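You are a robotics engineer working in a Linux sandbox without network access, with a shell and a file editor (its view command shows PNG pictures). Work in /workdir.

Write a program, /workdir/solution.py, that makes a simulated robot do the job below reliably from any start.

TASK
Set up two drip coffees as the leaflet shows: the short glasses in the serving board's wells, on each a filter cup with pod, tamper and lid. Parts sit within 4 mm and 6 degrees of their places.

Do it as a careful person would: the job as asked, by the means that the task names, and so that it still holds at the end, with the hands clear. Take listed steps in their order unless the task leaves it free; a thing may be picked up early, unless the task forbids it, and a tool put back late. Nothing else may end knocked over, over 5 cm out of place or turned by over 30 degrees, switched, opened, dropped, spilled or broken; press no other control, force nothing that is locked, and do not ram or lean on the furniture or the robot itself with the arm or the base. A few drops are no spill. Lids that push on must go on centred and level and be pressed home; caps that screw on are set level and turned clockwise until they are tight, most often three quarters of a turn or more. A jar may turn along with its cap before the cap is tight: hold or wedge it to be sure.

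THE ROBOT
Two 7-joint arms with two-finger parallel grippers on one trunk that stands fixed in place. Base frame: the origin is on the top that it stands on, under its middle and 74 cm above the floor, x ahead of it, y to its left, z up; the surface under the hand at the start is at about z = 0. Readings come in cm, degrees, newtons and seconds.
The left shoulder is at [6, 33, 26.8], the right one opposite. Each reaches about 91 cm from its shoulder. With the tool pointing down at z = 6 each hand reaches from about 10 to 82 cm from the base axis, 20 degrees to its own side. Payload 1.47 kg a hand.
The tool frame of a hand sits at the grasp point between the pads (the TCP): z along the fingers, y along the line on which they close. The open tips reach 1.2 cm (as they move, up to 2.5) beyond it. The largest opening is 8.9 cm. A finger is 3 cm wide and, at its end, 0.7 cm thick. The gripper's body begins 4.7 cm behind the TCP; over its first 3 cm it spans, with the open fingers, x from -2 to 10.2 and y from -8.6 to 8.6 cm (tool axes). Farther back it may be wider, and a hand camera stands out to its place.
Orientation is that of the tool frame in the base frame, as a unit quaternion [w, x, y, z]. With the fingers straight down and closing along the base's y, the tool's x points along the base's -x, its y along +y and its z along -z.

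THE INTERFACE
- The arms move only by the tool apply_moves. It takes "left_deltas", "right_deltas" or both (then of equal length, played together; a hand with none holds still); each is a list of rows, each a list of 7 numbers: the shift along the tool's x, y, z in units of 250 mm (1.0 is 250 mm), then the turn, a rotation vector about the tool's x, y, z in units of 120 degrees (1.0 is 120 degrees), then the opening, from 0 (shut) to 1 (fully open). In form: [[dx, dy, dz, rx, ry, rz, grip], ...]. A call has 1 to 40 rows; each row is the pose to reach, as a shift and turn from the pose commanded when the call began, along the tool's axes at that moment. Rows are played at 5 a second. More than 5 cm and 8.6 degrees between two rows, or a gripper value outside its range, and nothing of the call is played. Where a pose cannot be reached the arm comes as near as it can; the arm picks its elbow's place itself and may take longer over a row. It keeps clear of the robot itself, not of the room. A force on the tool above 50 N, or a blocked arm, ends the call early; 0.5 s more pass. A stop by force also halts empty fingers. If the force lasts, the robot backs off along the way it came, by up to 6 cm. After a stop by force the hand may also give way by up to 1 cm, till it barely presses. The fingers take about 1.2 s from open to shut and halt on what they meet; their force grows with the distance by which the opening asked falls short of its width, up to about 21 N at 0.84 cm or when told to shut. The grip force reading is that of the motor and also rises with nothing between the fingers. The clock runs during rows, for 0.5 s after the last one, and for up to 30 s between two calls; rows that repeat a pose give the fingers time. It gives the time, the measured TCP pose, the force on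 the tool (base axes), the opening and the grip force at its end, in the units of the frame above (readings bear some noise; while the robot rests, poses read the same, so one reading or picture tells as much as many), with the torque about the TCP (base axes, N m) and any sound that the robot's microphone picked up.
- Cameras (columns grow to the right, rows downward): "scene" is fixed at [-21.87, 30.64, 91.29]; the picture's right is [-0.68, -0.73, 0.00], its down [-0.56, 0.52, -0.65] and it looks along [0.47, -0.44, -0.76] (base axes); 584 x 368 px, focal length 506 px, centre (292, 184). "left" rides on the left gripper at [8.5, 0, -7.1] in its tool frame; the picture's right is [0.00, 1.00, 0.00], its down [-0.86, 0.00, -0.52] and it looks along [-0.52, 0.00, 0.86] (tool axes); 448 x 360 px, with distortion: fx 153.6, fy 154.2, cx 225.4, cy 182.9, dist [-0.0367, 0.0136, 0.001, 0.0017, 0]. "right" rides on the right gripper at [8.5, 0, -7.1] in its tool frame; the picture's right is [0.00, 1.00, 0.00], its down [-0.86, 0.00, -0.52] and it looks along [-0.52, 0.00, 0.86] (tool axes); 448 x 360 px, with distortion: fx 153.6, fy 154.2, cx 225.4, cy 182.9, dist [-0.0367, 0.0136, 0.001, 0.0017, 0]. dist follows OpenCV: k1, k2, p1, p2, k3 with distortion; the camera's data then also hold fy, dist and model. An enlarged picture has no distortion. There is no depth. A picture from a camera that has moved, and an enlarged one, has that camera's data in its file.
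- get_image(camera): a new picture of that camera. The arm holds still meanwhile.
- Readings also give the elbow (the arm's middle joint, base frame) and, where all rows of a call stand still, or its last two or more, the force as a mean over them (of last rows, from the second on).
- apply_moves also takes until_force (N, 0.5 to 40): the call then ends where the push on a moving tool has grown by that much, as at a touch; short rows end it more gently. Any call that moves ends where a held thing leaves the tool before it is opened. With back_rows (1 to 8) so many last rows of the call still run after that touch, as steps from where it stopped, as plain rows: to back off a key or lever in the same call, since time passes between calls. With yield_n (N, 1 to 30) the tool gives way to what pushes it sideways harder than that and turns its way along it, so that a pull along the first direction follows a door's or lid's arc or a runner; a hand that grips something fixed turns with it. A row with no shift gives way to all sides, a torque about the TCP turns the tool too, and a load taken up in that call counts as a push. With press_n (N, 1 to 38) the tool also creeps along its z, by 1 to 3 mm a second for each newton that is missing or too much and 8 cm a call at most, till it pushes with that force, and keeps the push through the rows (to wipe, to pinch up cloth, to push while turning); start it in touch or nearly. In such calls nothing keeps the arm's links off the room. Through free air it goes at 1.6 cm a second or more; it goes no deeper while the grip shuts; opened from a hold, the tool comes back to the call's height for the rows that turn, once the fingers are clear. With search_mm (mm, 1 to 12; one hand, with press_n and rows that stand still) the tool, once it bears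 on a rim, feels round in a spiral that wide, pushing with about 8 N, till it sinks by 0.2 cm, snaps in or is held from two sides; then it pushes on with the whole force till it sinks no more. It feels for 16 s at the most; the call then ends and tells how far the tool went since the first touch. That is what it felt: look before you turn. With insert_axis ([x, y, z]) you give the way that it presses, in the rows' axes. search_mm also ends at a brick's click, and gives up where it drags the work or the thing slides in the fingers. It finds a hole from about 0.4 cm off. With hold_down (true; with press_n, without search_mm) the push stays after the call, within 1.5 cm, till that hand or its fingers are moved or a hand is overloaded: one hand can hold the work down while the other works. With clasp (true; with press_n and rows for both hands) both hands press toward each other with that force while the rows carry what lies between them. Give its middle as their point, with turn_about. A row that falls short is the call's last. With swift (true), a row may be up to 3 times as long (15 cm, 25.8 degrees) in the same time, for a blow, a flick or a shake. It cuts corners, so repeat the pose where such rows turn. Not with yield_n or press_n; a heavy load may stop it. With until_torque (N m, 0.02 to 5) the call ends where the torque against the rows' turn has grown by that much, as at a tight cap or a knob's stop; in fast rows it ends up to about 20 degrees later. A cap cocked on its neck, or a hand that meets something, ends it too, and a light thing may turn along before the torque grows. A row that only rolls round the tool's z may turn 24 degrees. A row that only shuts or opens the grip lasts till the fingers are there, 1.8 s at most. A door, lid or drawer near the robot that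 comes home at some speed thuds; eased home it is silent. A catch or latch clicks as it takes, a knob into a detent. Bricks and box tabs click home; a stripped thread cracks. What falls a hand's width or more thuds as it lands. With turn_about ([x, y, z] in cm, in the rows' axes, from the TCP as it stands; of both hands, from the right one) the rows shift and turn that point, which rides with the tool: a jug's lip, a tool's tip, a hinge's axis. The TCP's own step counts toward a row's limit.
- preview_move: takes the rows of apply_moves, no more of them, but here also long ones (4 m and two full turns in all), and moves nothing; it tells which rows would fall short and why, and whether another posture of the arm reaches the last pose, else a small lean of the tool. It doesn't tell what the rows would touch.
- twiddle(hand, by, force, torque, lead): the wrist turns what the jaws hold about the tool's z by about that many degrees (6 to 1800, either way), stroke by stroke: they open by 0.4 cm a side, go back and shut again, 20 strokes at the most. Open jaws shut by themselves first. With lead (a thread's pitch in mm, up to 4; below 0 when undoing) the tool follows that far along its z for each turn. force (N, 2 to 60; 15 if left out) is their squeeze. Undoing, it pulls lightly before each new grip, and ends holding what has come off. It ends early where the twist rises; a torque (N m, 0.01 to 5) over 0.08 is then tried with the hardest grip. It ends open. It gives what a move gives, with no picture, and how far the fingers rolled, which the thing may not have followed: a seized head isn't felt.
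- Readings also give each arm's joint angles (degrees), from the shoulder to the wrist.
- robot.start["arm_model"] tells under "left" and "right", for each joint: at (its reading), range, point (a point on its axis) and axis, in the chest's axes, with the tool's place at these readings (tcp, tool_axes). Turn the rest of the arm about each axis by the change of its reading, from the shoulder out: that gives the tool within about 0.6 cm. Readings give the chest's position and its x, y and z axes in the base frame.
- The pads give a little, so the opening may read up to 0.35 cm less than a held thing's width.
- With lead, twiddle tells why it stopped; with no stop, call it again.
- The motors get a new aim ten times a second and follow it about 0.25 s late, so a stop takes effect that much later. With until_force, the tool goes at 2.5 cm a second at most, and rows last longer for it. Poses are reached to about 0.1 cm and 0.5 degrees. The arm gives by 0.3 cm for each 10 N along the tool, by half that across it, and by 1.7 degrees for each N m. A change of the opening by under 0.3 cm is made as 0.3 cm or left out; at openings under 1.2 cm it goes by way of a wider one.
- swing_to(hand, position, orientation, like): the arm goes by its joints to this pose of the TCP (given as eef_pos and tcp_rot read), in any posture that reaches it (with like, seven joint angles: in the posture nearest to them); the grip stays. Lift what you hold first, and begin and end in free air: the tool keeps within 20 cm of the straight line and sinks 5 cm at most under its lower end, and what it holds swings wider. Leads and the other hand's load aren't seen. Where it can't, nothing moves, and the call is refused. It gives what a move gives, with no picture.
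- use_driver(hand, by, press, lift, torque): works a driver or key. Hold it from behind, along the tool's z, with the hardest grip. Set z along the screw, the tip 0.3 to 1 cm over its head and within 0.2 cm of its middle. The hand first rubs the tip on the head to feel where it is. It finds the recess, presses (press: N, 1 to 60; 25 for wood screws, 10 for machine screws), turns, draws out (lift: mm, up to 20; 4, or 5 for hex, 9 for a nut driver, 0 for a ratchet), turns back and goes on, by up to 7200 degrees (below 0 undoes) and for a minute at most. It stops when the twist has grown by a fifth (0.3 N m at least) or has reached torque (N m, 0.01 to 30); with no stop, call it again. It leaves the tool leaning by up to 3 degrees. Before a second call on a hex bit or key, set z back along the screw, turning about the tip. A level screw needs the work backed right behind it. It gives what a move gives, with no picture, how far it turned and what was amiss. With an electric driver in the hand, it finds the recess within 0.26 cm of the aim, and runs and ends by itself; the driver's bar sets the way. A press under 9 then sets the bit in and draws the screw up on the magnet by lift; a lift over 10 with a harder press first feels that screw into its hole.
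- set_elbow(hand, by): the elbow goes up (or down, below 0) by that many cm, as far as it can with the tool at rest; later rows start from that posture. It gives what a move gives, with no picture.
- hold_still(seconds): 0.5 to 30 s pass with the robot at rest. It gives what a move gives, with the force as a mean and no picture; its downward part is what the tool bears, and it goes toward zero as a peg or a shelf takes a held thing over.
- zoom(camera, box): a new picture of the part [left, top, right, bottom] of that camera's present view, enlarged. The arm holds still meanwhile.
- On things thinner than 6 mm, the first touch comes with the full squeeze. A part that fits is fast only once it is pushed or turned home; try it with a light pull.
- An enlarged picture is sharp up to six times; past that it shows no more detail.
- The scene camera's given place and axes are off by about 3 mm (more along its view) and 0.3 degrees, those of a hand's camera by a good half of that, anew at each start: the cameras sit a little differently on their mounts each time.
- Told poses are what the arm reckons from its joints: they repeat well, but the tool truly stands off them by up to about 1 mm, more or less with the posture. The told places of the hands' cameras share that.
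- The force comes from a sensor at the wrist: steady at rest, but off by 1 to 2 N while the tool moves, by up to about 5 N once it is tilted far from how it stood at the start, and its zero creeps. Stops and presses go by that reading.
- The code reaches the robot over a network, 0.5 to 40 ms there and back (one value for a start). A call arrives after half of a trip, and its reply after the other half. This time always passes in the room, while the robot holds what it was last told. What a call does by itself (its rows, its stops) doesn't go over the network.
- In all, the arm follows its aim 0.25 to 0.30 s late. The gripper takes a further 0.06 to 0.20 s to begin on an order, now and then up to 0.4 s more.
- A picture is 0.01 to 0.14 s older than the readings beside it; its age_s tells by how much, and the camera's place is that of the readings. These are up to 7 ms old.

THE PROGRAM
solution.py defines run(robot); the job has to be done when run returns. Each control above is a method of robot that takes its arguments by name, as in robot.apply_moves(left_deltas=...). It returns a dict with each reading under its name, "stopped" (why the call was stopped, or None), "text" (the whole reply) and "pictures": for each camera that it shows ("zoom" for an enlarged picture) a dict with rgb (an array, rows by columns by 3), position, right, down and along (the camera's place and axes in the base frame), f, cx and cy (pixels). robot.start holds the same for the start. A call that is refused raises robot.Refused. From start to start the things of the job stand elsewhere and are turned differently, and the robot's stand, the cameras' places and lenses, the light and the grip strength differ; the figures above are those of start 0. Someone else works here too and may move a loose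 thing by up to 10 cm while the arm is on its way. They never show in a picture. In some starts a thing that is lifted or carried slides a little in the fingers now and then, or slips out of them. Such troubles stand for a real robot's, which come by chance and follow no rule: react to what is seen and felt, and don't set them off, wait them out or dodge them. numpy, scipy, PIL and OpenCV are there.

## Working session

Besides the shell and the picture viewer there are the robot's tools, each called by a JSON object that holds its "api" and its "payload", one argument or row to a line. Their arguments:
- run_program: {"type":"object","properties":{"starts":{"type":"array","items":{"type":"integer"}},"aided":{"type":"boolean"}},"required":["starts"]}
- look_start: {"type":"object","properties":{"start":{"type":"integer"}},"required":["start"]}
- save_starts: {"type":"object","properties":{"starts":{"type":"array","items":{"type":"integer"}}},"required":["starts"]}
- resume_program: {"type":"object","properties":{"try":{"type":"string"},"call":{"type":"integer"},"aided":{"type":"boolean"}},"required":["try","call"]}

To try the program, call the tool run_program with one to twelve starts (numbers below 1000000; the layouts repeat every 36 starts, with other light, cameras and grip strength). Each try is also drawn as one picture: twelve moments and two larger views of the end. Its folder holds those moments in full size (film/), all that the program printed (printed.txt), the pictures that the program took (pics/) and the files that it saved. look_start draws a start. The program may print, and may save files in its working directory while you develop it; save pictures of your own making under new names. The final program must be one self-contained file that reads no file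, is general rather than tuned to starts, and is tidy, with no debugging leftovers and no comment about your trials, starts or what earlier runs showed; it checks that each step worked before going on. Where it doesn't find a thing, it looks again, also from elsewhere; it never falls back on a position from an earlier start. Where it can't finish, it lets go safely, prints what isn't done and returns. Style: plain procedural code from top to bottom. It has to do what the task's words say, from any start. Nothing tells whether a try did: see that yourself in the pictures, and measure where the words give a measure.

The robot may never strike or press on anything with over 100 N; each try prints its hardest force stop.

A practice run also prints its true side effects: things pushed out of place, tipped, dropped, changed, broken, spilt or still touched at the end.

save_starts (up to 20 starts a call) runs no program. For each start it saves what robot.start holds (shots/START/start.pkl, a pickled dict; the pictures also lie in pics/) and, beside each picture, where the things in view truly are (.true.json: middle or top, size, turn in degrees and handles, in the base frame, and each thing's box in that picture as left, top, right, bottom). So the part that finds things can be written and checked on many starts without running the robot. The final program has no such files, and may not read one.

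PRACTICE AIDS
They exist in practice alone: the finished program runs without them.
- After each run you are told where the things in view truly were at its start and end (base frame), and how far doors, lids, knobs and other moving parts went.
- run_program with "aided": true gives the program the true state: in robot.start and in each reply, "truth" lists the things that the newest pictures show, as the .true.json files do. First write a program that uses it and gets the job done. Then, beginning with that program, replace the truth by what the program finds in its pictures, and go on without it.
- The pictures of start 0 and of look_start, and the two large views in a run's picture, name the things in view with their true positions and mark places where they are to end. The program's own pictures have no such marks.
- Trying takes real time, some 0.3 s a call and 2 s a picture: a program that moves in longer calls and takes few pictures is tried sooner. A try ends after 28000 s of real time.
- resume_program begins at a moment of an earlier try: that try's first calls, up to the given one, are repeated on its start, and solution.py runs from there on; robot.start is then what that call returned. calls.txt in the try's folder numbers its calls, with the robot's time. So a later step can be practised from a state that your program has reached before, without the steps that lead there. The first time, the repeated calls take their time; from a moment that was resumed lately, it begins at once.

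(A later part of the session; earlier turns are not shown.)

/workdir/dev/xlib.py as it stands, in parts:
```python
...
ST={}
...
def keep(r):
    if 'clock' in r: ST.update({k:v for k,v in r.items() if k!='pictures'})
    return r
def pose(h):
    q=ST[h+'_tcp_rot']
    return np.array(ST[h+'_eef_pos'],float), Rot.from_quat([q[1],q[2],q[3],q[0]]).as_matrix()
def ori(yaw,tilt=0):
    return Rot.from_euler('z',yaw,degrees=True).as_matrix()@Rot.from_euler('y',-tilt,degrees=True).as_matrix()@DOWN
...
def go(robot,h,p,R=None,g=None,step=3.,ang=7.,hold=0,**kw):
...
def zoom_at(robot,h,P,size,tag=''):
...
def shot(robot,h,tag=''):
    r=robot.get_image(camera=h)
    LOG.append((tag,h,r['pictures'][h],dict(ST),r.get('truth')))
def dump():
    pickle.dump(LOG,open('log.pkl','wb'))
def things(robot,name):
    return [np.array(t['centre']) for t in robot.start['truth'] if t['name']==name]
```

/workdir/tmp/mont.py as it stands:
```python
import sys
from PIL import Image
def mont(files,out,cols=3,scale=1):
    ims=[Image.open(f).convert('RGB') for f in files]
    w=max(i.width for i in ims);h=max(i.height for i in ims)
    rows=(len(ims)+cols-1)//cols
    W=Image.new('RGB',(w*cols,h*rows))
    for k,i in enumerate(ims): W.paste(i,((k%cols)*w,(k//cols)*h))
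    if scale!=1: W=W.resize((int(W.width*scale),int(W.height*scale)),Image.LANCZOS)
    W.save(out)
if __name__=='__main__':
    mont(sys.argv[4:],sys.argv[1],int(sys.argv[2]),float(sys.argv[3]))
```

{"api": "run_program", "payload": {
  "starts": [0],
  "aided": true
}}

```text
start 0: the program ran to its end; ended at 55 s after 50 calls; force stops 0; side effects: none; picture: runs/005_start0/film.png
truly, at the start (base frame, cm): serving board middle [32.7, -3.4, 1.2], turned -79.0 degrees; short glass middle [12.6, 1.3, 3.9], turned 133.0 degrees; filter cup middle [31.4, 33.1, 2.9], turned 34.0 degrees; coffee pod middle [19.3, -9.1, 0.8], turned -12.0 degrees; coffee tamper middle [41.5, 10.0, 1.5], turned 23.0 degrees; filter lid middle [45.6, -9.4, 1.5], turned -164.0 degrees; short glass middle [16.7, -18.3, 3.9], turned -152.0 degrees; filter cup middle [36.1, -40.8, 2.9], turned -76.0 degrees; coffee pod middle [38.9, -29.5, 0.8], turned 129.0 degrees; coffee tamper middle [32.1, -21.2, 1.5], turned -157.0 degrees; filter lid middle [49.7, -28.9, 1.5], turned -73.0 degrees; coffee leaflet middle [66.4, -0.4, 13.3], turned -84.0 degrees
truly, at the end (base frame, cm): serving board middle [32.7, -3.4, 1.2], turned -79.0 degrees; short glass middle [12.6, 1.3, 3.9], turned 133.0 degrees; filter cup middle [31.4, 33.1, 2.9], turned 34.0 degrees; coffee pod middle [19.3, -9.1, 0.8], turned -12.0 degrees; coffee tamper middle [41.5, 10.0, 1.5], turned 23.0 degrees; filter lid middle [45.6, -9.4, 1.5], turned -164.0 degrees; short glass middle [16.7, -18.3, 3.9], turned -152.0 degrees; filter cup middle [36.1, -40.8, 2.9], turned -76.0 degrees; coffee pod middle [38.9, -29.5, 0.8], turned 129.0 degrees; coffee tamper middle [32.1, -21.2, 1.5],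 turned -157.0 degrees; filter lid middle [49.7, -28.9, 1.5], turned -73.0 degrees
 137.8, -44.5, 100.1, -167.0] t 26.4 
left go [25 12 20] err [-0.06  0.   -0.05] 0.5 F [-0.3, 0.0, -0.4] op 8.87 0.1 q [119.0, -70.8, -53.2, 149.5, -49.5, 90.1, -175.1] t 29.6 
left go [25 12 20] err [-0.01 -0.01  0.07] 46.43 F [0.0, -0.2, 0.1] op 8.87 0.0 q [145.2, -115.6, -47.7, 146.0, -65.0, 125.4, -175.4] t 31.0 
left go [25 -5 20] err [-0.1  16.79  0.14] 73.84 F [-0.1, 0.0, -0.2] op 8.87 0.1 q [145.7, -115.1, -47.8, 145.7, -65.0, 125.2, -175.5] t 31.9 
left go [20 20 20] err [ 4.77 -8.22  0.15] 37.2 F [0.1, 0.0, 0.0] op 8.87 0.1 q [145.5, -115.6, -47.8, 145.9, -64.8, 124.9, -175.5] t 32.7 
left go [25 12 20] err [ 0.   -0.01  0.  ] 0.2 F [-0.3, 0.1, 0.0] op 8.87 0.1 q [141.7, -99.2, -52.1, 145.7, -62.3, 118.4, -158.8] t 34.0 
left go [12.6 -7.2 14. ] err [0.02 0.   0.02] 0.32 F [-0.1, 0.2, -0.4] op 8.87 0.1 q [175.6, -68.6, -77.3, 131.5, -65.5, 85.2, -141.6] t 36.1 
left go [12.6  1.3 14. ] err [-0.1  -0.02  0.01] 0.4 F [-0.1, -0.2, -0.5] op 8.87 0.1 q [158.7, -73.9, -68.5, 147.7, -63.6, 87.0, -141.3] t 37.4 
left go [ 19.3 -17.6  14. ] err [-2.26  6.67 -0.01] 0.47 F [0.0, 0.1, -0.4] op 8.87 0.0 q [175.2, -40.1, -90.5, 125.4, -46.4, 63.2, -160.1] t 39.4 
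left go [19.3 -9.1 14. ] err [ 0.    0.01 -0.02] 0.3 F [-0.3, 0.0, -0.4] op 8.87 0.1 q [168.9, -41.0, -88.0, 127.5, -46.9, 63.7, -163.1] t 40.2 
left go [48.86  5.75 14.  ] err [ 0.06 -0.12  0.  ] 0.37 F [0.0, 0.3, -0.6] op 8.87 0.1 q [147.0, -41.2, -102.6, 112.4, -45.0, 65.6, -147.1] t 43.3 
left go [41.5 10.  14. ] err [ 0.    0.02 -0.02] 0.47 F [-0.4, 0.0, -0.2] op 8.87 0.0 q [123.3, -35.8, -84.4, 132.2, -42.7, 59.6, -145.0] t 44.5 
left go [ 52.96 -13.65  14.  ] err [-2.23  4.64 -0.05] 0.27 F [0.3, 0.0, -0.6] op 8.87 0.0 q [175.2, -71.6, -92.2, 81.9, -71.2, 90.5, -133.0] t 46.9 
left go [45.6 -9.4 14. ] err [0.08 0.02 0.04] 0.37 F [-0.2, -0.1, -0.5] op 8.87 0.0 q [172.4, -70.0, -90.6, 91.9, -70.1, 89.0, -125.9] t 48.1 
left go [40.06 -7.65 14.  ] err [ 0.03 -0.   -0.01] 0.42 F [-0.3, -0.3, -0.3] op 8.87 0.1 q [165.9, -68.7, -87.4, 105.2, -68.6, 86.7, -118.8] t 49.1 
left go [32.7 -3.4 14. ] err [0.01 0.05 0.01] 0.31 F [-0.1, 0.2, -0.3] op 8.87 0.1 q [156.0, -68.2, -81.1, 122.9, -67.1, 85.5, -110.6] t 50.4 
left go [38.76 28.85 14.  ] err [-0.04 -0.02 -0.05] 0.26 F [-0.4, -0.2, -0.6] op 8.87 0.1 q [94.3, -86.6, -68.3, 145.4, -69.9, 99.0, -148.0] t 53.3 
left go [31.4 33.1 14. ] err [ 0.02 -0.05  0.07] 0.12 F [-0.1, -0.2, -0.3] op 8.87 0.0 q [76.7, -94.3, -61.5, 158.1, -64.8, 104.4, -153.1] t 54.5
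```

```bash
cd /workdir; head -c 4200 runs/005_start0/printed.txt | grep -v clock | cut -c1-220; python3 tmp/mont.py tmp/m.png 4 1 $(ls runs/005_start0/pics/*zoom.png)
```

```text
left go [30 20 12] err [0.   0.03 0.  ] 0.16 F [-0.2, 0.1, -0.2] op 8.87 0.1 q [37.1, -31.2, -9.6, 164.3, -6.7, 46.7, -146.5] t 2.2 
left go [30.  20.   3.4] err [-0.03 -0.01  0.03] 0.11 F [0.0, 0.0, 0.0] op 8.87 0.0 q [38.5, -12.1, -11.7, 168.7, -6.2, 23.3, -147.2] t 4.6 
left go [30 20  0] err [0.   0.02 1.22] 0.34 F [0.0, 0.0, 0.4] op 8.87 0.3 q [39.7, -5.6, -12.4, 168.7, -4.1, 16.8, -149.1] t 8.5 stopped in row 17 (left hand): the force on the tool changed by as much as was asked; the 
left go [30.  20.   3.4] err [-0.01  0.03  0.02] 0.11 F [-0.1, 0.2, -0.5] op 5.88 0.1 q [38.5, -12.1, -11.9, 168.7, -6.2, 23.3, -147.3] t 10.5 
left go [30 20  0] err [0.05 0.   2.11] 0.11 F [-0.1, 0.0, 0.5] op 5.88 0.0 q [39.1, -8.2, -12.2, 168.7, -5.2, 19.4, -148.0] t 13.2 stopped in row 11 (left hand): the force on the tool changed by as much as was asked; th
left go [30.  20.   3.4] err [-0.02  0.02 -0.04] 0.16 F [-0.2, 0.1, -0.5] op 4.67 0.1 q [38.6, -11.9, -11.9, 168.6, -6.1, 23.2, -147.3] t 15.2 
left go [30 20  0] err [-0.02  0.03  2.31] 0.16 F [-0.1, 0.2, 0.1] op 4.67 0.0 q [39.0, -8.9, -12.2, 168.8, -5.4, 20.1, -147.8] t 17.6 stopped in row 9 (left hand): the force on the tool changed by as much as was asked; 
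left go [30.  20.   3.4] err [ 0.06 -0.07 -0.03] 0.36 F [-0.2, 0.1, -0.3] op 1.28 0.1 q [38.7, -11.8, -12.0, 168.6, -6.1, 23.0, -147.7] t 19.6 
left go [30 20  0] err [0.01 0.02 2.49] 0.34 F [-0.3, 0.1, 0.4] op 1.28 0.2 q [39.0, -9.5, -12.2, 168.8, -5.6, 20.5, -148.1] t 21.8 stopped in row 8 (left hand): the force on the tool changed by as much as was asked; the
left go [30 20 20] err [-0.06 -0.14  0.07] 0.43 F [0.1, 0.0, -0.5] op 8.87 0.0 q [38.3, -39.6, -8.4, 155.2, -6.2, 64.3, -145.1] t 23.8 
right go [ 30 -50  27] err [-0.03 -0.01 -0.09] 0.26 F [0.0, 0.2, 0.0] op 8.87 0.2 q [43.1, -70.2, -47.3, 137.8, -44.5, 100.1, -167.0] t 26.4 
left go [25 12 20] err [-0.06  0.   -0.05] 0.5 F [-0.3, 0.0, -0.4] op 8.87 0.1 q [119.0, -70.8, -53.2, 149.5, -49.5, 90.1, -175.1] t 29.6 
left go [25 12 20] err [-0.01 -0.01  0.07] 46.43 F [0.0, -0.2, 0.1] op 8.87 0.0 q [145.2, -115.6, -47.7, 146.0, -65.0, 125.4, -175.4] t 31.0 
left go [25 -5 20] err [-0.1  16.79  0.14] 73.84 F [-0.1, 0.0, -0.2] op 8.87 0.1 q [145.7, -115.1, -47.8, 145.7, -65.0, 125.2, -175.5] t 31.9 
left go [20 20 20] err [ 4.77 -8.22  0.15] 37.2 F [0.1, 0.0, 0.0] op 8.87 0.1 q [145.5, -115.6, -47.8, 145.9, -64.8, 124.9, -175.5] t 32.7 
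left go [25 12 20] err [ 0.   -0.01  0.  ] 0.2 F [-0.3, 0.1, 0.0] op 8.87 0.1 q [141.7, -99.2, -52.1, 145.7, -62.3, 118.4, -158.8] t 34.0 
left go [12.6 -7.2 14. ] err [0.02 0.   0.02] 0.32 F [-0.1, 0.
```

View /workdir/tmp/m.png

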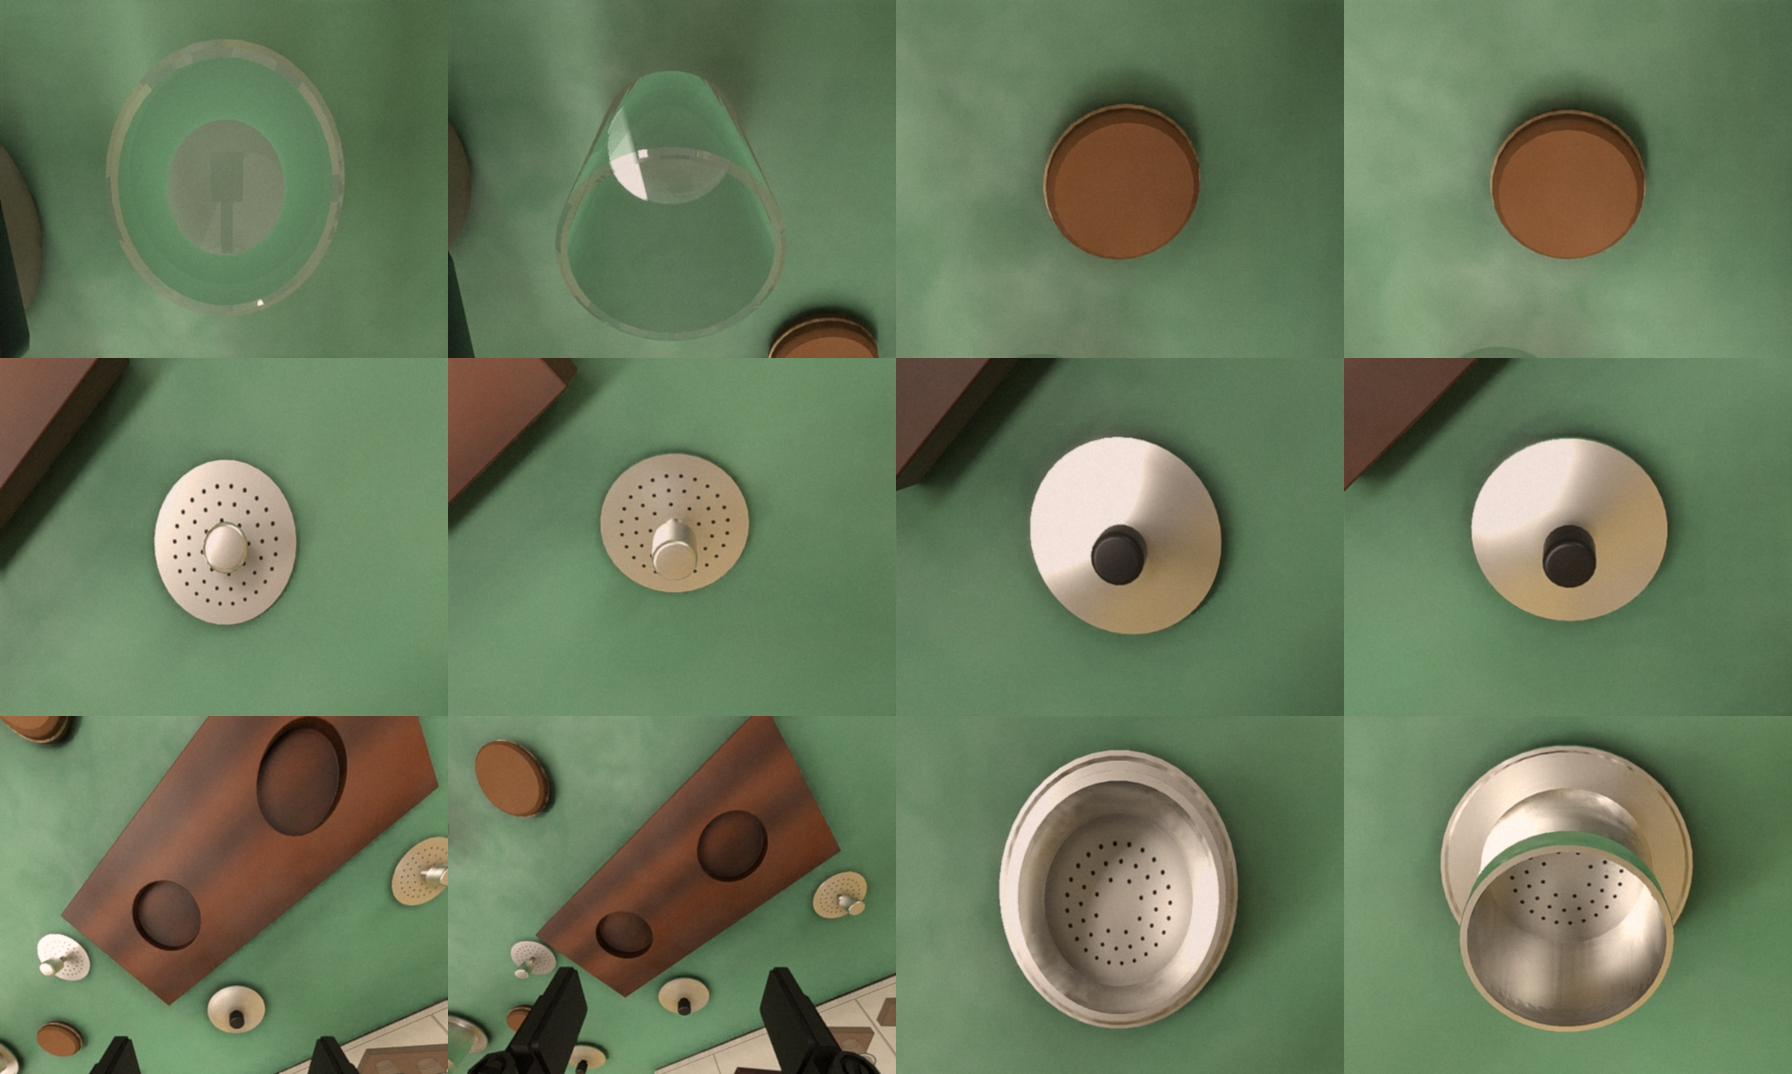

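```bash
cd /workdir; cat > dev/kin.py <<'E'
ARM={}
def load_arms(start):
    for h,m in start['arm_model'].items():
        chest=np.array(start['chest position'])
        ax=np.array(m['axis'],float); ax/=np.linalg.norm(ax,axis=1)[:,None]
        ARM[h]=dict(at=np.array(m['at']),lo=np.array(m['range'])[:,0],hi=np.array(m['range'])[:,1],point=np.array(m['point'])+chest,axis=ax,tcp=np.array(m['tcp'])+chest,rot=np.array(m['tool_axes']).T)
def fk(h,q):
    a=ARM[h]; q=np.atleast_2d(q); n=len(q)
    R=np.tile(np.eye(3),(n,1,1)); t=np.zeros((n,3)); P=[];A=[]
    for j in range(7):
        P.append(R@a['point'][j]+t); A.append(R@a['axis'][j])
        K=np.cross(np.eye(3),a['axis'][j]); th=np.radians(q[:,j]-a['at'][j])[:,None,None]
        R=R@(np.eye(3)+np.sin(th)*K+(1-np.cos(th))*(K@K))
        t=P[-1]-R@a['point'][j]
    return R@a['tcp']+t,R@a['rot'],np.stack(P,1),np.stack(A,1)
def ik(h,q,p,R,rounds=40):
    a=ARM[h]; q=np.atleast_2d(np.array(q,float))
    for _ in range(rounds):
        p1,R1,P,A=fk(h,q)
        e=np.concatenate([p-p1,20*Rot.from_matrix(R@R1.transpose(0,2,1)).as_rotvec()],1)
        J=np.concatenate([np.cross(A,p1[:,None]-P),20*A],2)
        dq=np.degrees(J@np.linalg.solve(J.transpose(0,2,1)@J+.5*np.eye(6),e[...,None]))[...,0]
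        q=np.clip(q+dq*np.minimum(1,25/(np.abs(dq).max(1,keepdims=True)+1e-9)),a['lo']+3,a['hi']-3)
    return q,np.linalg.norm(e,axis=1)
def planar(h,p,R):
    s=ARM[h]['point'][0]; az=np.degrees(np.arctan2(p[1]-s[1],p[0]-s[0])); yaw=np.degrees(np.arctan2(R[1,0],R[0,0]))
    sg=ARM[h]['axis'][0][2]
    return np.array([az*sg,-10,0,120,0,70,np.clip(((yaw-az+180)%360-180)*ARM[h]['axis'][6][2],-170,170)])
def quat(R):
    q=Rot.from_matrix(R).as_quat(); return [float(q[3]),float(q[0]),float(q[1]),float(q[2])]
def swing(robot,h,p,R,q=None):
    p=np.array(p,float)
    if q is None:
        q,e=ik(h,planar(h,p,R),p,R); q=q[0]
    t0=ST['clock']; q0=np.array(ST[h+'_joint angles'])
    try: r=keep(robot.swing_to(hand=h,position=[float(x) for x in p],orientation=quat(R),like=[float(x) for x in q]))
    except robot.Refused as ex:
        print('REFUSED',h,p,np.round(q),ex); return None
    p1,R1=pose(h)
    print(h,'swing',np.round(p,1),'err',np.round(p1-p,2),round(np.degrees(Rot.from_matrix(R1.T@R).magnitude()),2),'q',ST[h+'_joint angles'],'dq',np.round(np.array(ST[h+'_joint angles'])-q,1).tolist(),'span',round(np.abs(q-q0).max()),'dt',round(ST['clock']-t0,1),r['stopped'] or '')
    return r
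E
cat > tmp/k1.py <<'E'
exec(open('dev/xlib.py').read()); exec(open('dev/kin.py').read())
np.set_printoptions(suppress=True,precision=2,linewidth=200)
st=pickle.load(open('shots/0/start.pkl','rb')); load_arms(st)
for h in('left','right'):
    p,R,P,A=fk(h,np.zeros(7)); print(h,p,R[0],P[0],A[0],sep='\n')
print(fk('left',[76.7, -94.3, -61.5, 158.1, -64.8, 104.4, -153.1])[0],fk('left',[172.4, -70.0, -90.6, 91.9, -70.1, 89.0, -125.9])[0])
for z in(3,8,15,25):
  for r in(12,16,20,24,30,50,65,70,72):
    p=np.array([6+r,-33,z]);R=ori(180)
    q,e=ik('right',planar('right',p,R),p,R); print(z,r,np.round(q[0]),e)
E
python3 tmp/k1.py
```

```text
left
[[ -4.09  33.01 115.04]]
[[-1.  0.  0.]
 [-0. -1.  0.]
 [ 0.  0.  1.]]
[[  6.    33.01  26.81]
 [  6.    33.01  26.81]
 [  6.    33.01  56.12]
 [ 11.25  33.01  56.11]
 [  3.51  33.01  90.36]
 [  3.51  33.01  90.36]
 [ -4.09  33.01 100.06]]
[[ 0.  0. -1.]
 [ 0.  1.  0.]
 [-0. -0. -1.]
 [-0.  1. -0.]
 [-0.  0. -1.]
 [-0.  1.  0.]
 [-0. -0. -1.]]
right
[[ -4.12 -32.99 115.06]]
[[-1. -0. -0.]
 [ 0. -1. -0.]
 [-0. -0.  1.]]
[[  6.   -32.99  26.81]
 [  6.   -32.99  26.81]
 [  6.01 -32.99  56.12]
 [ 11.25 -32.99  56.12]
 [  3.49 -32.99  90.37]
 [  3.49 -32.99  90.37]
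 [ -4.11 -32.99 100.08]]
[[ 0.  0.  1.]
 [-0.  1.  0.]
 [ 0.  0.  1.]
 [ 0.  1.  0.]
 [-0. -0.  1.]
 [ 0.  1.  0.]
 [-0. -0.  1.]]
[[31.41 33.08 14.08]] [[45.66 -9.36 13.99]]
3 12 [  -0. -113.    0.  178.    0.  106.   -0.] [15.96]
3 16 [  -0. -107.    0.  178.    0.   86.   -0.] [20.53]
3 20 [ -0. -31.   0. 178.   0.  28.  -0.] [5.68]
3 24 [ -0. -18.   0. 175.   0.  23.  -0.] [0.]
3 30 [ -0.  -6.   0. 164.  -0.  22.  -0.] [0.]
3 50 [ -0.  24.   0. 122.   0.  35.  -0.] [0.]
3 65 [-0. 49. -0. 79.  0. 53. -0.] [0.]
3 70 [-0. 62. -0. 55.  0. 63. -0.] [0.]
3 72 [-0. 71. -0. 37.  0. 72. -0.] [0.]
8 12 [  -0. -113.    0.  178.    0.  102.   -0.] [12.24]
8 16 [ -0. -74.   0. 178.   0.  66.  -0.] [9.83]
8 20 [ -0. -47.   0. 178.   0.  47.  -0.] [2.54]
8 24 [ -0. -32.   0. 173.   0.  39.  -0.] [0.]
8 30 [ -0. -17.   0. 162.  -0.  35.  -0.] [0.]
8 50 [ -0.  18.   0. 121.  -0.  42.  -0.] [0.]
8 65 [-0. 44. -0. 78.  0. 58. -0.] [0.]
8 70 [-0. 58. -0. 53.  0. 69. -0.] [0.]
8 72 [-0. 69. -0. 33.  0. 78. -0.] [0.]
15 12 [ -0. -93.   0. 178.   0.  92.  -0.] [2.2]
15 16 [ -0. -74.   0. 177.   0.  77.  -0.] [0.]
15 20 [ -0. -58.   0. 172.   0.  65.  -0.] [0.]
15 24 [ -0. -44.   0. 167.   0.  58.  -0.] [0.]
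15 30 [ -0. -28.   0. 157.  -0.  51.  -0.] [0.]
15 50 [ -0.  11.   0. 117.  -0.  52.  -0.] [0.]
15 65 [-0. 40. -0. 73.  0. 67. -0.] [0.]
15 70 [-0. 56. -0. 45.  0. 79. -0.] [0.]
15 72 [ 0. 62. -0. 35.  0. 82. -0.] [0.71]
25 12 [ -0. -81.   0. 162.   0.  99.  -0.] [0.]
25 16 [ -0. -70.   0. 160.   0.  90.  -0.] [0.]
25 20 [ -0. -59.   0. 157.  -0.  83.  -0.] [0.]
25 24 [ -0. -49.   0. 152.  -0.  77.  -0.] [0.]
25 30 [ -0. -35.   0. 144.  -0.  70.  -0.] [0.]
25 50 [ -0.   5.   0. 107.  -0.  68.  -0.] [0.]
25 65 [-0. 39. -0. 59.  0. 83. -0.] [0.]
25 70 [ -0.  71.  -0.   2.   0. 106.  -0.] [1.51]
25 72 [ 0. 61. -0. 22.  0. 96. -0.] [3.32]
```

```bash
cd /workdir; cat dev/xlib.py dev/kin.py > solution.py; cat >> solution.py <<'E'
def near(robot,name,xy):
    return min(things(robot,name),key=lambda p:np.linalg.norm(p[:2]-xy))
def lookat(robot,h,C,P,yawflip=False):
    # camera at C looking at P, tool x side below/above
    al=np.array(P,float)-C; al/=np.linalg.norm(al)
    ri=np.cross([0,0,1],al); ri/=np.linalg.norm(ri)
    if yawflip: ri=-ri
    dn=np.cross(al,ri)
    M=np.array([[0,1,0],[-.856,0,-.517],[-.517,0,.856]])
    R=np.stack([ri,dn,al],1)@M
    R=Rot.from_matrix(R).as_matrix()
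    return np.array(C)-R@[8.5,0,-7.1],R
def run(robot):
    keep(robot.start); load_arms(robot.start)
    try:
        swing(robot,'right',[35,-45,28],ori(150))
        swing(robot,'left',[40,30,25],ori(170))
        swing(robot,'left',[25,12,22],ori(170)); shot(robot,'left','mast')
        swing(robot,'left',[30,5,22],ori(180,35)); shot(robot,'left','mast')
        swing(robot,'left',[22,18,22],ori(220,35)); shot(robot,'left','mast')
        swing(robot,'left',[40,30,25],ori(170))
        spot=np.array([38,5,26.])
        # right camera level with the held part
        p,R=lookat(robot,'right',np.array([38,-19,24.]),spot-[0,0,2],True)
        swing(robot,'right',[40,-20,32],ori(120))
        swing(robot,'right',p,R)
        for nm,xy,tip,g0,yaw in (('filter cup',[31,33],3.3,1,180),('coffee tamper',[41,10],1.2,.4,180),('short glass',[12,1],5.3,1,200)):
            P=near(robot,nm,xy)
            e=2.1 if g0==1 else 2.5
            swing(robot,'left',[P[0],P[1],20],ori(yaw))
            go(robot,'left',[P[0],P[1],tip+e+4],ori(yaw),g=g0,hold=2)
            go(robot,'left',[P[0],P[1],tip+e],ori(yaw),step=1)
            go(robot,'left',[P[0],P[1],tip+e],ori(yaw),g=0,hold=1)
            go(robot,'left',[P[0],P[1],20],ori(yaw))
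            zoom_at(robot,'left',[P[0],P[1],20-e],12,nm)
            for y in(180,90):
                swing(robot,'left',spot,ori(y))
                zoom_at(robot,'right',spot-[0,0,3],14,nm)
                if g0<1: zoom_at(robot,'right',spot+[0,0,10],34,nm)
            swing(robot,'left',spot+[0,0,8],ori(180))
            zoom_at(robot,'right',spot+[0,0,4],14,nm)
            swing(robot,'left',[P[0],P[1],20],ori(yaw))
            go(robot,'left',[P[0],P[1],tip+e+1],ori(yaw))
            go(robot,'left',[P[0],P[1],tip+e-.5],ori(yaw),step=.15,until_force=2)
            go(robot,'left',pose('left')[0],ori(yaw),g=g0,hold=1)
            go(robot,'left',[P[0],P[1],20],ori(yaw))
    finally:
        dump()
E
```

```text
(no output)
```

{"api": "run_program", "payload": {
  "starts": [0],
  "aided": true
}}

```text
start 0: the program ran to its end; ended at 88 s after 64 calls; force stops 0; side effects: none; picture: runs/006_start0/film.png
truly, at the start (base frame, cm): serving board middle [32.7, -3.4, 1.2], turned -79.0 degrees; short glass middle [12.6, 1.3, 3.9], turned 133.0 degrees; filter cup middle [31.4, 33.1, 2.9], turned 34.0 degrees; coffee pod middle [19.3, -9.1, 0.8], turned -12.0 degrees; coffee tamper middle [41.5, 10.0, 1.5], turned 23.0 degrees; filter lid middle [45.6, -9.4, 1.5], turned -164.0 degrees; short glass middle [16.7, -18.3, 3.9], turned -152.0 degrees; filter cup middle [36.1, -40.8, 2.9], turned -76.0 degrees; coffee pod middle [38.9, -29.5, 0.8], turned 129.0 degrees; coffee tamper middle [32.1, -21.2, 1.5], turned -157.0 degrees; filter lid middle [49.7, -28.9, 1.5], turned -73.0 degrees; coffee leaflet middle [66.4, -0.4, 13.3], turned -84.0 degrees
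truly, at the end (base frame, cm): serving board middle [32.7, -3.4, 1.2], turned -79.0 degrees; short glass middle [12.6, 1.3, 3.9], turned 133.0 degrees; filter cup middle [31.3, 33.1, 2.9], turned 30.0 degrees; coffee pod middle [19.3, -9.1, 0.8], turned -12.0 degrees; coffee tamper middle [41.5, 10.0, 1.5], turned 27.0 degrees; filter lid middle [45.6, -9.4, 1.5], turned -164.0 degrees; short glass middle [16.7, -18.3, 3.9], turned -152.0 degrees; filter cup middle [36.1, -40.8, 2.9], turned -76.0 degrees; coffee pod middle [38.9, -29.5, 0.8], turned 129.0 degrees; coffee tamper middle [32.1, -21.2, 1.5], turned -157.0 degrees; filter lid middle [49.7, -28.9, 1.5], turned -73.0 degrees; coffee leaflet middle [66.4, -0.4, 13.3], turned -84.0 degrees
4 stopped in row 10 (left hand): the force on the tool changed by as much as was asked; the commanded pose now lies on the row's line, as far along as the tool got
left go [41.52  9.97  3.62] err [-0.01 -0.01 -0.01] 0.28 F [-0.4, 0.0, -0.2] op 3.52 0.0 q [32.9, 11.9, 0.1, 138.8, -0.4, 29.2, 33.2] t 62.4 
left go [41.5 10.  20. ] err [0.   0.05 0.07] 0.34 F [0.3, 0.2, 0.0] op 3.52 0.0 q [32.0, -7.2, 0.9, 129.6, 0.0, 57.5, 32.8] t 64.2 
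left swing [12.6  1.3 20. ] err [-0.03 -0.03  0.03] 0.17 q [76.8, -27.2, 1.4, 147.5, 0.7, 59.7, 97.7] dq [-1.4, -0.1, 1.4, 0.0, 0.7, 0.0, -0.6] span 65 dt 2.1 
left go [12.6  1.3 11.4] err [ 0.01  0.03 -0.03] 0.23 F [-0.3, -0.1, -0.4] op 8.87 0.1 q [75.4, -17.6, 2.9, 155.5, 1.3, 42.4, 97.2] t 67.9 
left go [12.6  1.3  7.4] err [0.01 0.02 0.  ] 0.26 F [-0.2, 0.0, -0.2] op 8.87 0.1 q [74.9, -11.1, 3.5, 158.1, 1.5, 32.8, 97.0] t 69.3 
left go [12.6  1.3  7.4] err [-0.02  0.    0.02] 0.22 F [-0.4, -0.2, -0.1] op 5.92 20.3 q [74.8, -11.0, 3.8, 157.9, 1.1, 33.0, 97.6] t 71.0 
left go [12.6  1.3 20. ] err [ 0.01 -0.03  0.01] 0.26 F [-0.4, -0.2, -1.4] op 5.92 20.3 q [75.7, -26.9, 2.3, 147.1, 1.4, 60.1, 97.0] t 72.6 
left swing [38.  5. 26.] err [0.05 0.03 0.03] 0.34 q [39.7, -9.4, 1.3, 121.7, 0.3, 67.8, 41.1] dq [-1.5, 0.2, 1.3, -0.3, 0.3, 0.2, -0.1] span 56 dt 2.0 
left swing [38.  5. 26.] err [-0.04 -0.01  0.06] 0.36 q [44.8, -9.6, -3.3, 121.9, -0.7, 67.7, -47.9] dq [3.6, -0.0, -3.3, -0.1, -0.7, 0.1, 0.9] span 90 dt 2.6 
left swing [38.  5. 34.] err [0.01 0.02 0.01] 0.43 q [36.5, -10.5, 4.2, 109.8, 0.6, 80.6, 40.3] dq [-4.7, -0.1, 4.2, 0.1, 0.6, -0.1, -0.9] span 89 dt 2.6 
left swing [12.6  1.3 20. ] err [ 0.   -0.02 -0.03] 0.17 q [76.6, -27.2, 1.5, 147.6, 0.9, 59.5, 97.6] dq [-1.6, -0.1, 1.5, 0.1, 0.9, -0.2, -0.7] span 58 dt 1.9 
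left go [12.6  1.3  8.4] err [0.01 0.04 0.02] 0.12 F [-0.2, 0.3, -1.6] op 5.92 20.8 q [74.7, -12.9, 3.7, 157.5, 1.5, 35.3, 97.2] t 83.1 
left go [12.6  1.3  6.9] err [0.   0.02 0.52] 0.12 F [-0.3, 0.2, 0.4] op 5.92 19.8 q [74.6, -11.1, 3.9, 158.0, 1.4, 33.0, 97.4] t 85.5 stopped in row 9 (left hand): the force on the tool changed by as much as was asked; the commanded pose now lies on the row's line, as far along as the tool got
left go [12.6   1.32  7.42] err [ 0.    0.   -0.01] 0.12 F [-0.1, 0.2, -0.1] op 8.84 0.0 q [74.6, -11.1, 3.9, 158.0, 1.4, 33.0, 97.4] t 86.5 
left go [12.6  1.3 20. ] err [-0.05 -0.04  0.03] 0.6 F [-0.2, -0.2, -0.2] op 8.84 0.1 q [73.1, -26.8, 4.9, 146.9, 2.4, 60.3, 96.4] t 88.1
```

```bash
cd /workdir; head -30 runs/006_start0/printed.txt | cut -c1-200; python3 tmp/mont.py tmp/m.png 4 1 $(ls runs/006_start0/pics/*.png | tail -n +4)
```

```text
right swing [ 35. -45.  28.] err [ 0.03 -0.05 -0.01] 0.31 q [-21.3, -32.3, -1.1, 137.9, -0.5, 74.5, 8.2] dq [1.2, 0.2, -1.1, -0.0, -0.5, -0.0, 0.7] span 153 dt 3.8 
left swing [40. 30. 25.] err [-0.03 -0.02  0.01] 0.26 q [4.4, -25.8, 0.7, 137.9, 0.2, 68.1, -5.1] dq [-0.7, 0.2, 0.7, -0.3, 0.2, 0.3, -0.2] span 136 dt 3.4 
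left swing [25. 12. 22.] err [-0.05  0.01  0.04] 0.27 q [46.3, -38.1, 1.5, 151.3, 0.9, 66.5, 37.0] dq [-1.6, -0.3, 1.5, 0.1, 0.9, -0.1, -0.9] span 43 dt 1.7 
left swing [30.  5. 22.] err [ 0.06 -0.02 -0.01] 0.12 q [44.3, 3.6, -8.3, 115.3, 20.1, 90.7, 30.8] dq [-2.4, 0.1, 2.3, -0.2, -0.2, 0.0, 0.1] span 42 dt 1.6 
left swing [22. 18. 22.] err [-0.07  0.01  0.01] 0.34 q [33.4, -40.4, -17.8, 154.6, 19.0, 82.3, 55.9] dq [-2.4, 0.0, 2.1, 0.1, 1.0, 0.4, -1.1] span 44 dt 1.9 
left swing [40. 30. 25.] err [0.03 0.03 0.02] 0.17 q [4.8, -25.9, 0.1, 138.1, 0.1, 67.8, -5.0] dq [-0.3, 0.1, 0.1, -0.1, 0.1, 0.0, -0.1] span 61 dt 2.0 
right swing [ 40. -20.  32.] err [-0.01 -0.02  0.  ] 0.3 q [19.6, -22.3, 1.2, 123.7, 0.2, 78.7, 80.9] dq [-1.3, 0.1, 1.2, -0.2, 0.2, 0.2, -0.0] span 73 dt 2.2 
REFUSED right [38.         -8.5280309  20.39474507] [  6.  35.  -7. 141.  93. 125. 172.] it found no way there; nothing moved
left swing [31.4 33.1 20. ] err [-0.04  0.04  0.03] 0.34 q [0.8, -44.5, -1.1, 158.2, -0.7, 66.1, 0.2] dq [1.0, -0.3, -1.1, 0.1, -0.7, 0.0, 0.4] span 20 dt 1.4 
left go [31.4 33.1  9.4] err [ 0.02  0.02 -0.06] 0.28 F [-0.4, 0.2, 0.0] op 8.87 0.0 q [0.7, -31.0, -0.9, 169.6, -1.1, 41.5, 0.6] t 19.8 
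left go [31.4 33.1  5.4] err [-0.06 -0.05 -0.01] 0.47 F [-0.2, 0.1, -0.1] op 8.87 0.1 q [0.7, -21.8, -1.2, 172.0, -0.7, 29.8, 0.6] t 21.3 
left go [31.4 33.1  5.4] err [0.05 0.05 0.07] 0.2 F [0.0, 0.2, -0.1] op 5.85 21.0 q [0.6, -21.6, -1.2, 171.7, -1.0, 30.1, 0.3] t 23.1 
left go [31.4 33.1 20. ] err [-0.03 -0.06 -0.05] 0.32 F [-0.3, -0.1, -0.8] op 5.85 20.5 q [0.8, -44.1, -0.8, 158.0, -0.6, 66.2, 0.3] t 24.8 
left swing [38.  5. 26.] err [0.02 0.13 0.  ] 0.11 q [39.3, -9.8, 1.7, 122.2, 0.2, 67.5, 40.9] dq [-1.9, -0.2, 1.7, 0.2, 0.2, -0.1, -0.3] span 41 dt 2.4 
left swing [38.  5. 26.] err [-0.03 -0.02  0.01] 0.23 q [44.6, -9.7, -3.2, 122.1, -0.5, 67.5, -48.2] dq [3.4, -0.1, -3.2, 0.1, -0.5, -0.1, 0.6] span 90 dt 3.4 
left swing [38.  5. 34.] err [-0.01  0.01 -0.01] 0.16 q [36.3, -10.5, 4.3, 109.8, 0.8, 80.6, 40.3] dq [-4.9, -0.1, 4.3, 0.1, 0.8, -0.1, -0.9] span 89 dt 2.6 
left swing [31.4 33.1 20. ] err [-0.05  0.03 -0.04] 0.2 q [-0.2, -44.3, -0.2, 158.2, 0.0, 66.0, -0.4] dq [0.0, -0.1, -0.2, 0.1, 0.0, -0.1, -0.2] span 48 dt 1.8 
left go [31.4 33.1  6.4] err [-0.02 -0.04  0.05] 0.2 F [-0.4, 0.1, -1.1] op 5.8 20.1 q [0.0, -24.5, -0.2, 171.5, 0.0, 32.9, -0.3] t 36.6 
left go [31.4 33.1  4.9] err [ 0.04 -0.02  0.58] 0.32 F [0.3, 0.0, -0.1] op 5.8 20.1 q [-0.2, -21.6, 0.1, 171.6, -0.3, 30.2, 0.2] t 38.9 stopped in row 9 (left hand): the force on the tool changed by 
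left go [31.44 33.08  5.48] err [-0.03  0.01 -0.01] 0.16 F [-0.2, -0.1, -0.3] op 8.87 0.1 q [0.0, -21.9, -0.4, 171.9, 0.0, 29.8, -0.4] t 39.9 
left go [31.4 33.1 20. ] err [ 0.03 -0.01  0.03] 0.36 F [-0.4, -0.1, -0.6] op 8.87 0.0 q [-0.2, -44.2, 0.0, 158.0, -0.1, 66.1, 0.1] t 41.5 
left swing [41.5 10.  20. ] err [-0.03 -0.09 -0.02] 0.36 q [33.9, -6.8, -0.8, 129.2, -0.3, 57.9, 33.3] dq [0.9, 0.2, -0.8, -0.3, -0.3, 0.4, 0.3] span 37 dt 1.7 
left go [41.5 10.   7.7] err [ 0.    0.03 -0.02] 0.28 F [-0.3, 0.0, -0.4] op 3.52 0.0 q [33.2, 5.7, -0.2, 138.2, 0.0, 35.9, 33.0] t 45.2 
left go [41.5 10.   3.7] err [ 0.08 -0.02  0.  ] 0.53 F [0.1, 0.0, -0.2] op 3.52 0.1 q [32.7, 11.8, 0.1, 138.7, 0.9, 29.4, 32.1] t 46.6 
left go [41.5 10.   3.7] err [-0.01  0.04  0.01] 0.2 F [-0.1, 0.1, -0.3] op 1.36 20.5 q [33.1, 11.6, -0.1, 139.0, -0.1, 29.1, 33.1] t 47.6 
left go [41.5 10.  20. ] err [-0.02 -0.13  0.05] 0.28 F [-0.3, 0.1, -0.8] op 1.33 16.0 q [32.4, -6.8, 0.7, 129.1, 0.0, 57.9, 33.0] t 49.6 
left swing [38.  5. 26.] err [ 0.02 -0.07 -0.01] 0.26 q [35.5, -9.4, 5.4, 121.8, 0.9, 67.8, 40.3] dq [-5.7, 0.2, 5.4, -0.2, 0.9, 0.2, -0.9] span 10 dt 1.0 
left swing [38.  5. 26.] err [-0.01 -0.03  0.01] 0.16 q [40.8, -9.7, 0.4, 122.1, -0.1, 67.5, -48.7] dq [-0.4, -0.1, 0.4, 0.1, -0.1, -0.1, 0.1] span 89 dt 2.6 
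left swing [38.  5. 34.] err [ 0.03 -0.04  0.04] 0.16 q [37.8, -10.3, 3.1, 109.5, 0.4, 80.8, 40.7] dq [-3.4, 0.1, 3.1, -0.2, 0.4, 0.1, -0.5] span 90 dt 2.7 
left swing [41.5 10.  20. ] err [0.02 0.06 0.03] 0.16 q [33.6, -7.1, -0.7, 129.5, -0.2, 57.5, 32.9] dq [0.6, -0.1, -0.7, 0.0, -0.2, -0.0, -0.1] span 23 dt 1.3 
```

View /workdir/tmp/m.png

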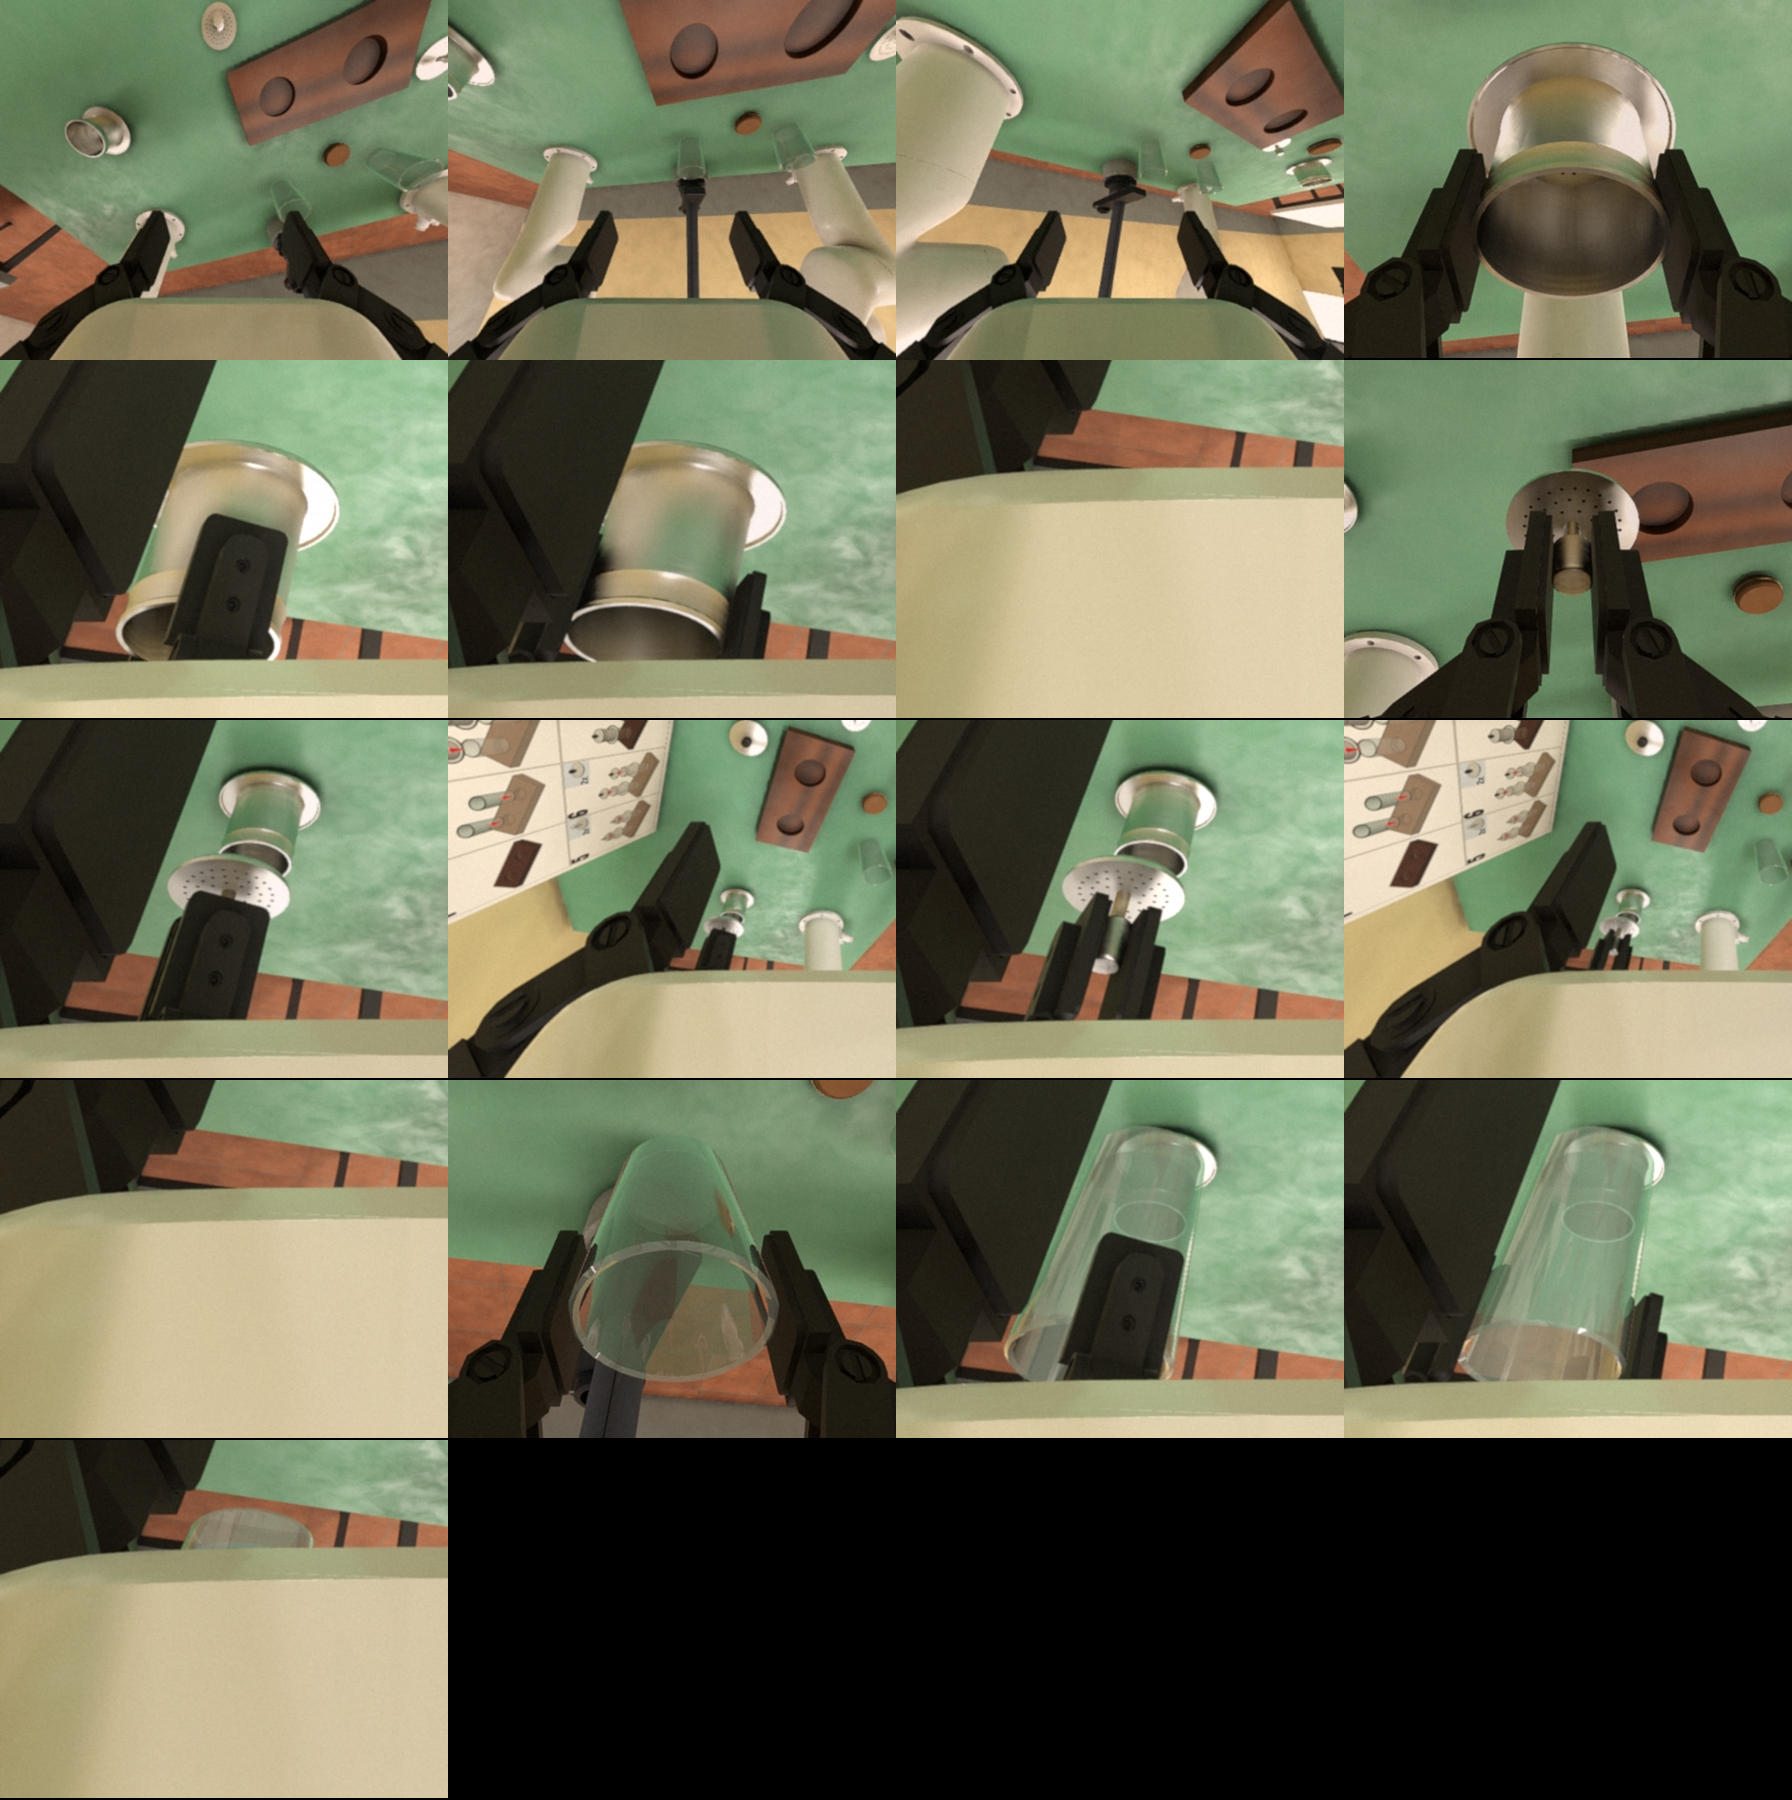

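```bash
cd /workdir; cat dev/xlib.py dev/kin.py > solution.py; cat >> solution.py <<'E'
def near(robot,name,xy):
    return min(things(robot,name),key=lambda p:np.linalg.norm(p[:2]-xy))
def run(robot):
    keep(robot.start); load_arms(robot.start)
    try:
        swing(robot,'right',[35,-45,28],ori(150))
        swing(robot,'left',[40,30,25],ori(170))
        f=np.array([np.cos(np.radians(-40)),np.sin(np.radians(-40)),0])
        spot=np.array([6,33,34.])+f*58
        for nm,xy,tip,g0,yaw,e in (('filter cup',[31,33],3.3,1,180,2.1),('filter lid',[45,-9],1.6,.4,150,2.5),('coffee pod',[19,-9],.8,.8,130,2.3),('coffee tamper',[41,10],1.4,.4,180,2.5),('short glass',[12,1],5.3,1,200,2.1)):
            P=near(robot,nm,xy)
            swing(robot,'left',[P[0],P[1],20],ori(yaw))
            go(robot,'left',[P[0],P[1],tip+e+4],ori(yaw),g=g0,hold=2)
            go(robot,'left',[P[0],P[1],tip+e],ori(yaw),step=1)
            go(robot,'left',[P[0],P[1],tip+e],ori(yaw),g=0,hold=1)
            go(robot,'left',[P[0],P[1],20],ori(yaw))
            zoom_at(robot,'left',[P[0],P[1],20-e],10,nm)
            swing(robot,'left',spot-f*15,ori(140))
            swing(robot,'left',spot,ori(140,-90))
            C=spot+f*(e+tip-1)+[0,0,17]
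            swing(robot,'right',C+f*8.5-[0,0,7.1],ori(-40))
            zoom_at(robot,'right',spot+f*(e+tip-2.5),11,nm)
            C=spot+f*(e+tip+14)+[0,0,12]
            R=ori(140,15)
            swing(robot,'right',C-R@[8.5,0,-7.1]+[0,0,3],R)
            zoom_at(robot,'right',spot+f*(e+tip-1),11,nm)
            swing(robot,'right',[45,-45,35],ori(150))
            swing(robot,'left',spot-f*15,ori(140))
            swing(robot,'left',[P[0],P[1],20],ori(yaw))
            go(robot,'left',[P[0],P[1],tip+e+1],ori(yaw))
            go(robot,'left',[P[0],P[1],tip+e-.5],ori(yaw),step=.15,until_force=2)
            go(robot,'left',pose('left')[0],ori(yaw),g=g0,hold=1)
            go(robot,'left',[P[0],P[1],20],ori(yaw))
    finally:
        dump()
        print('.'*3000)
E
```

```text
(no output)
```

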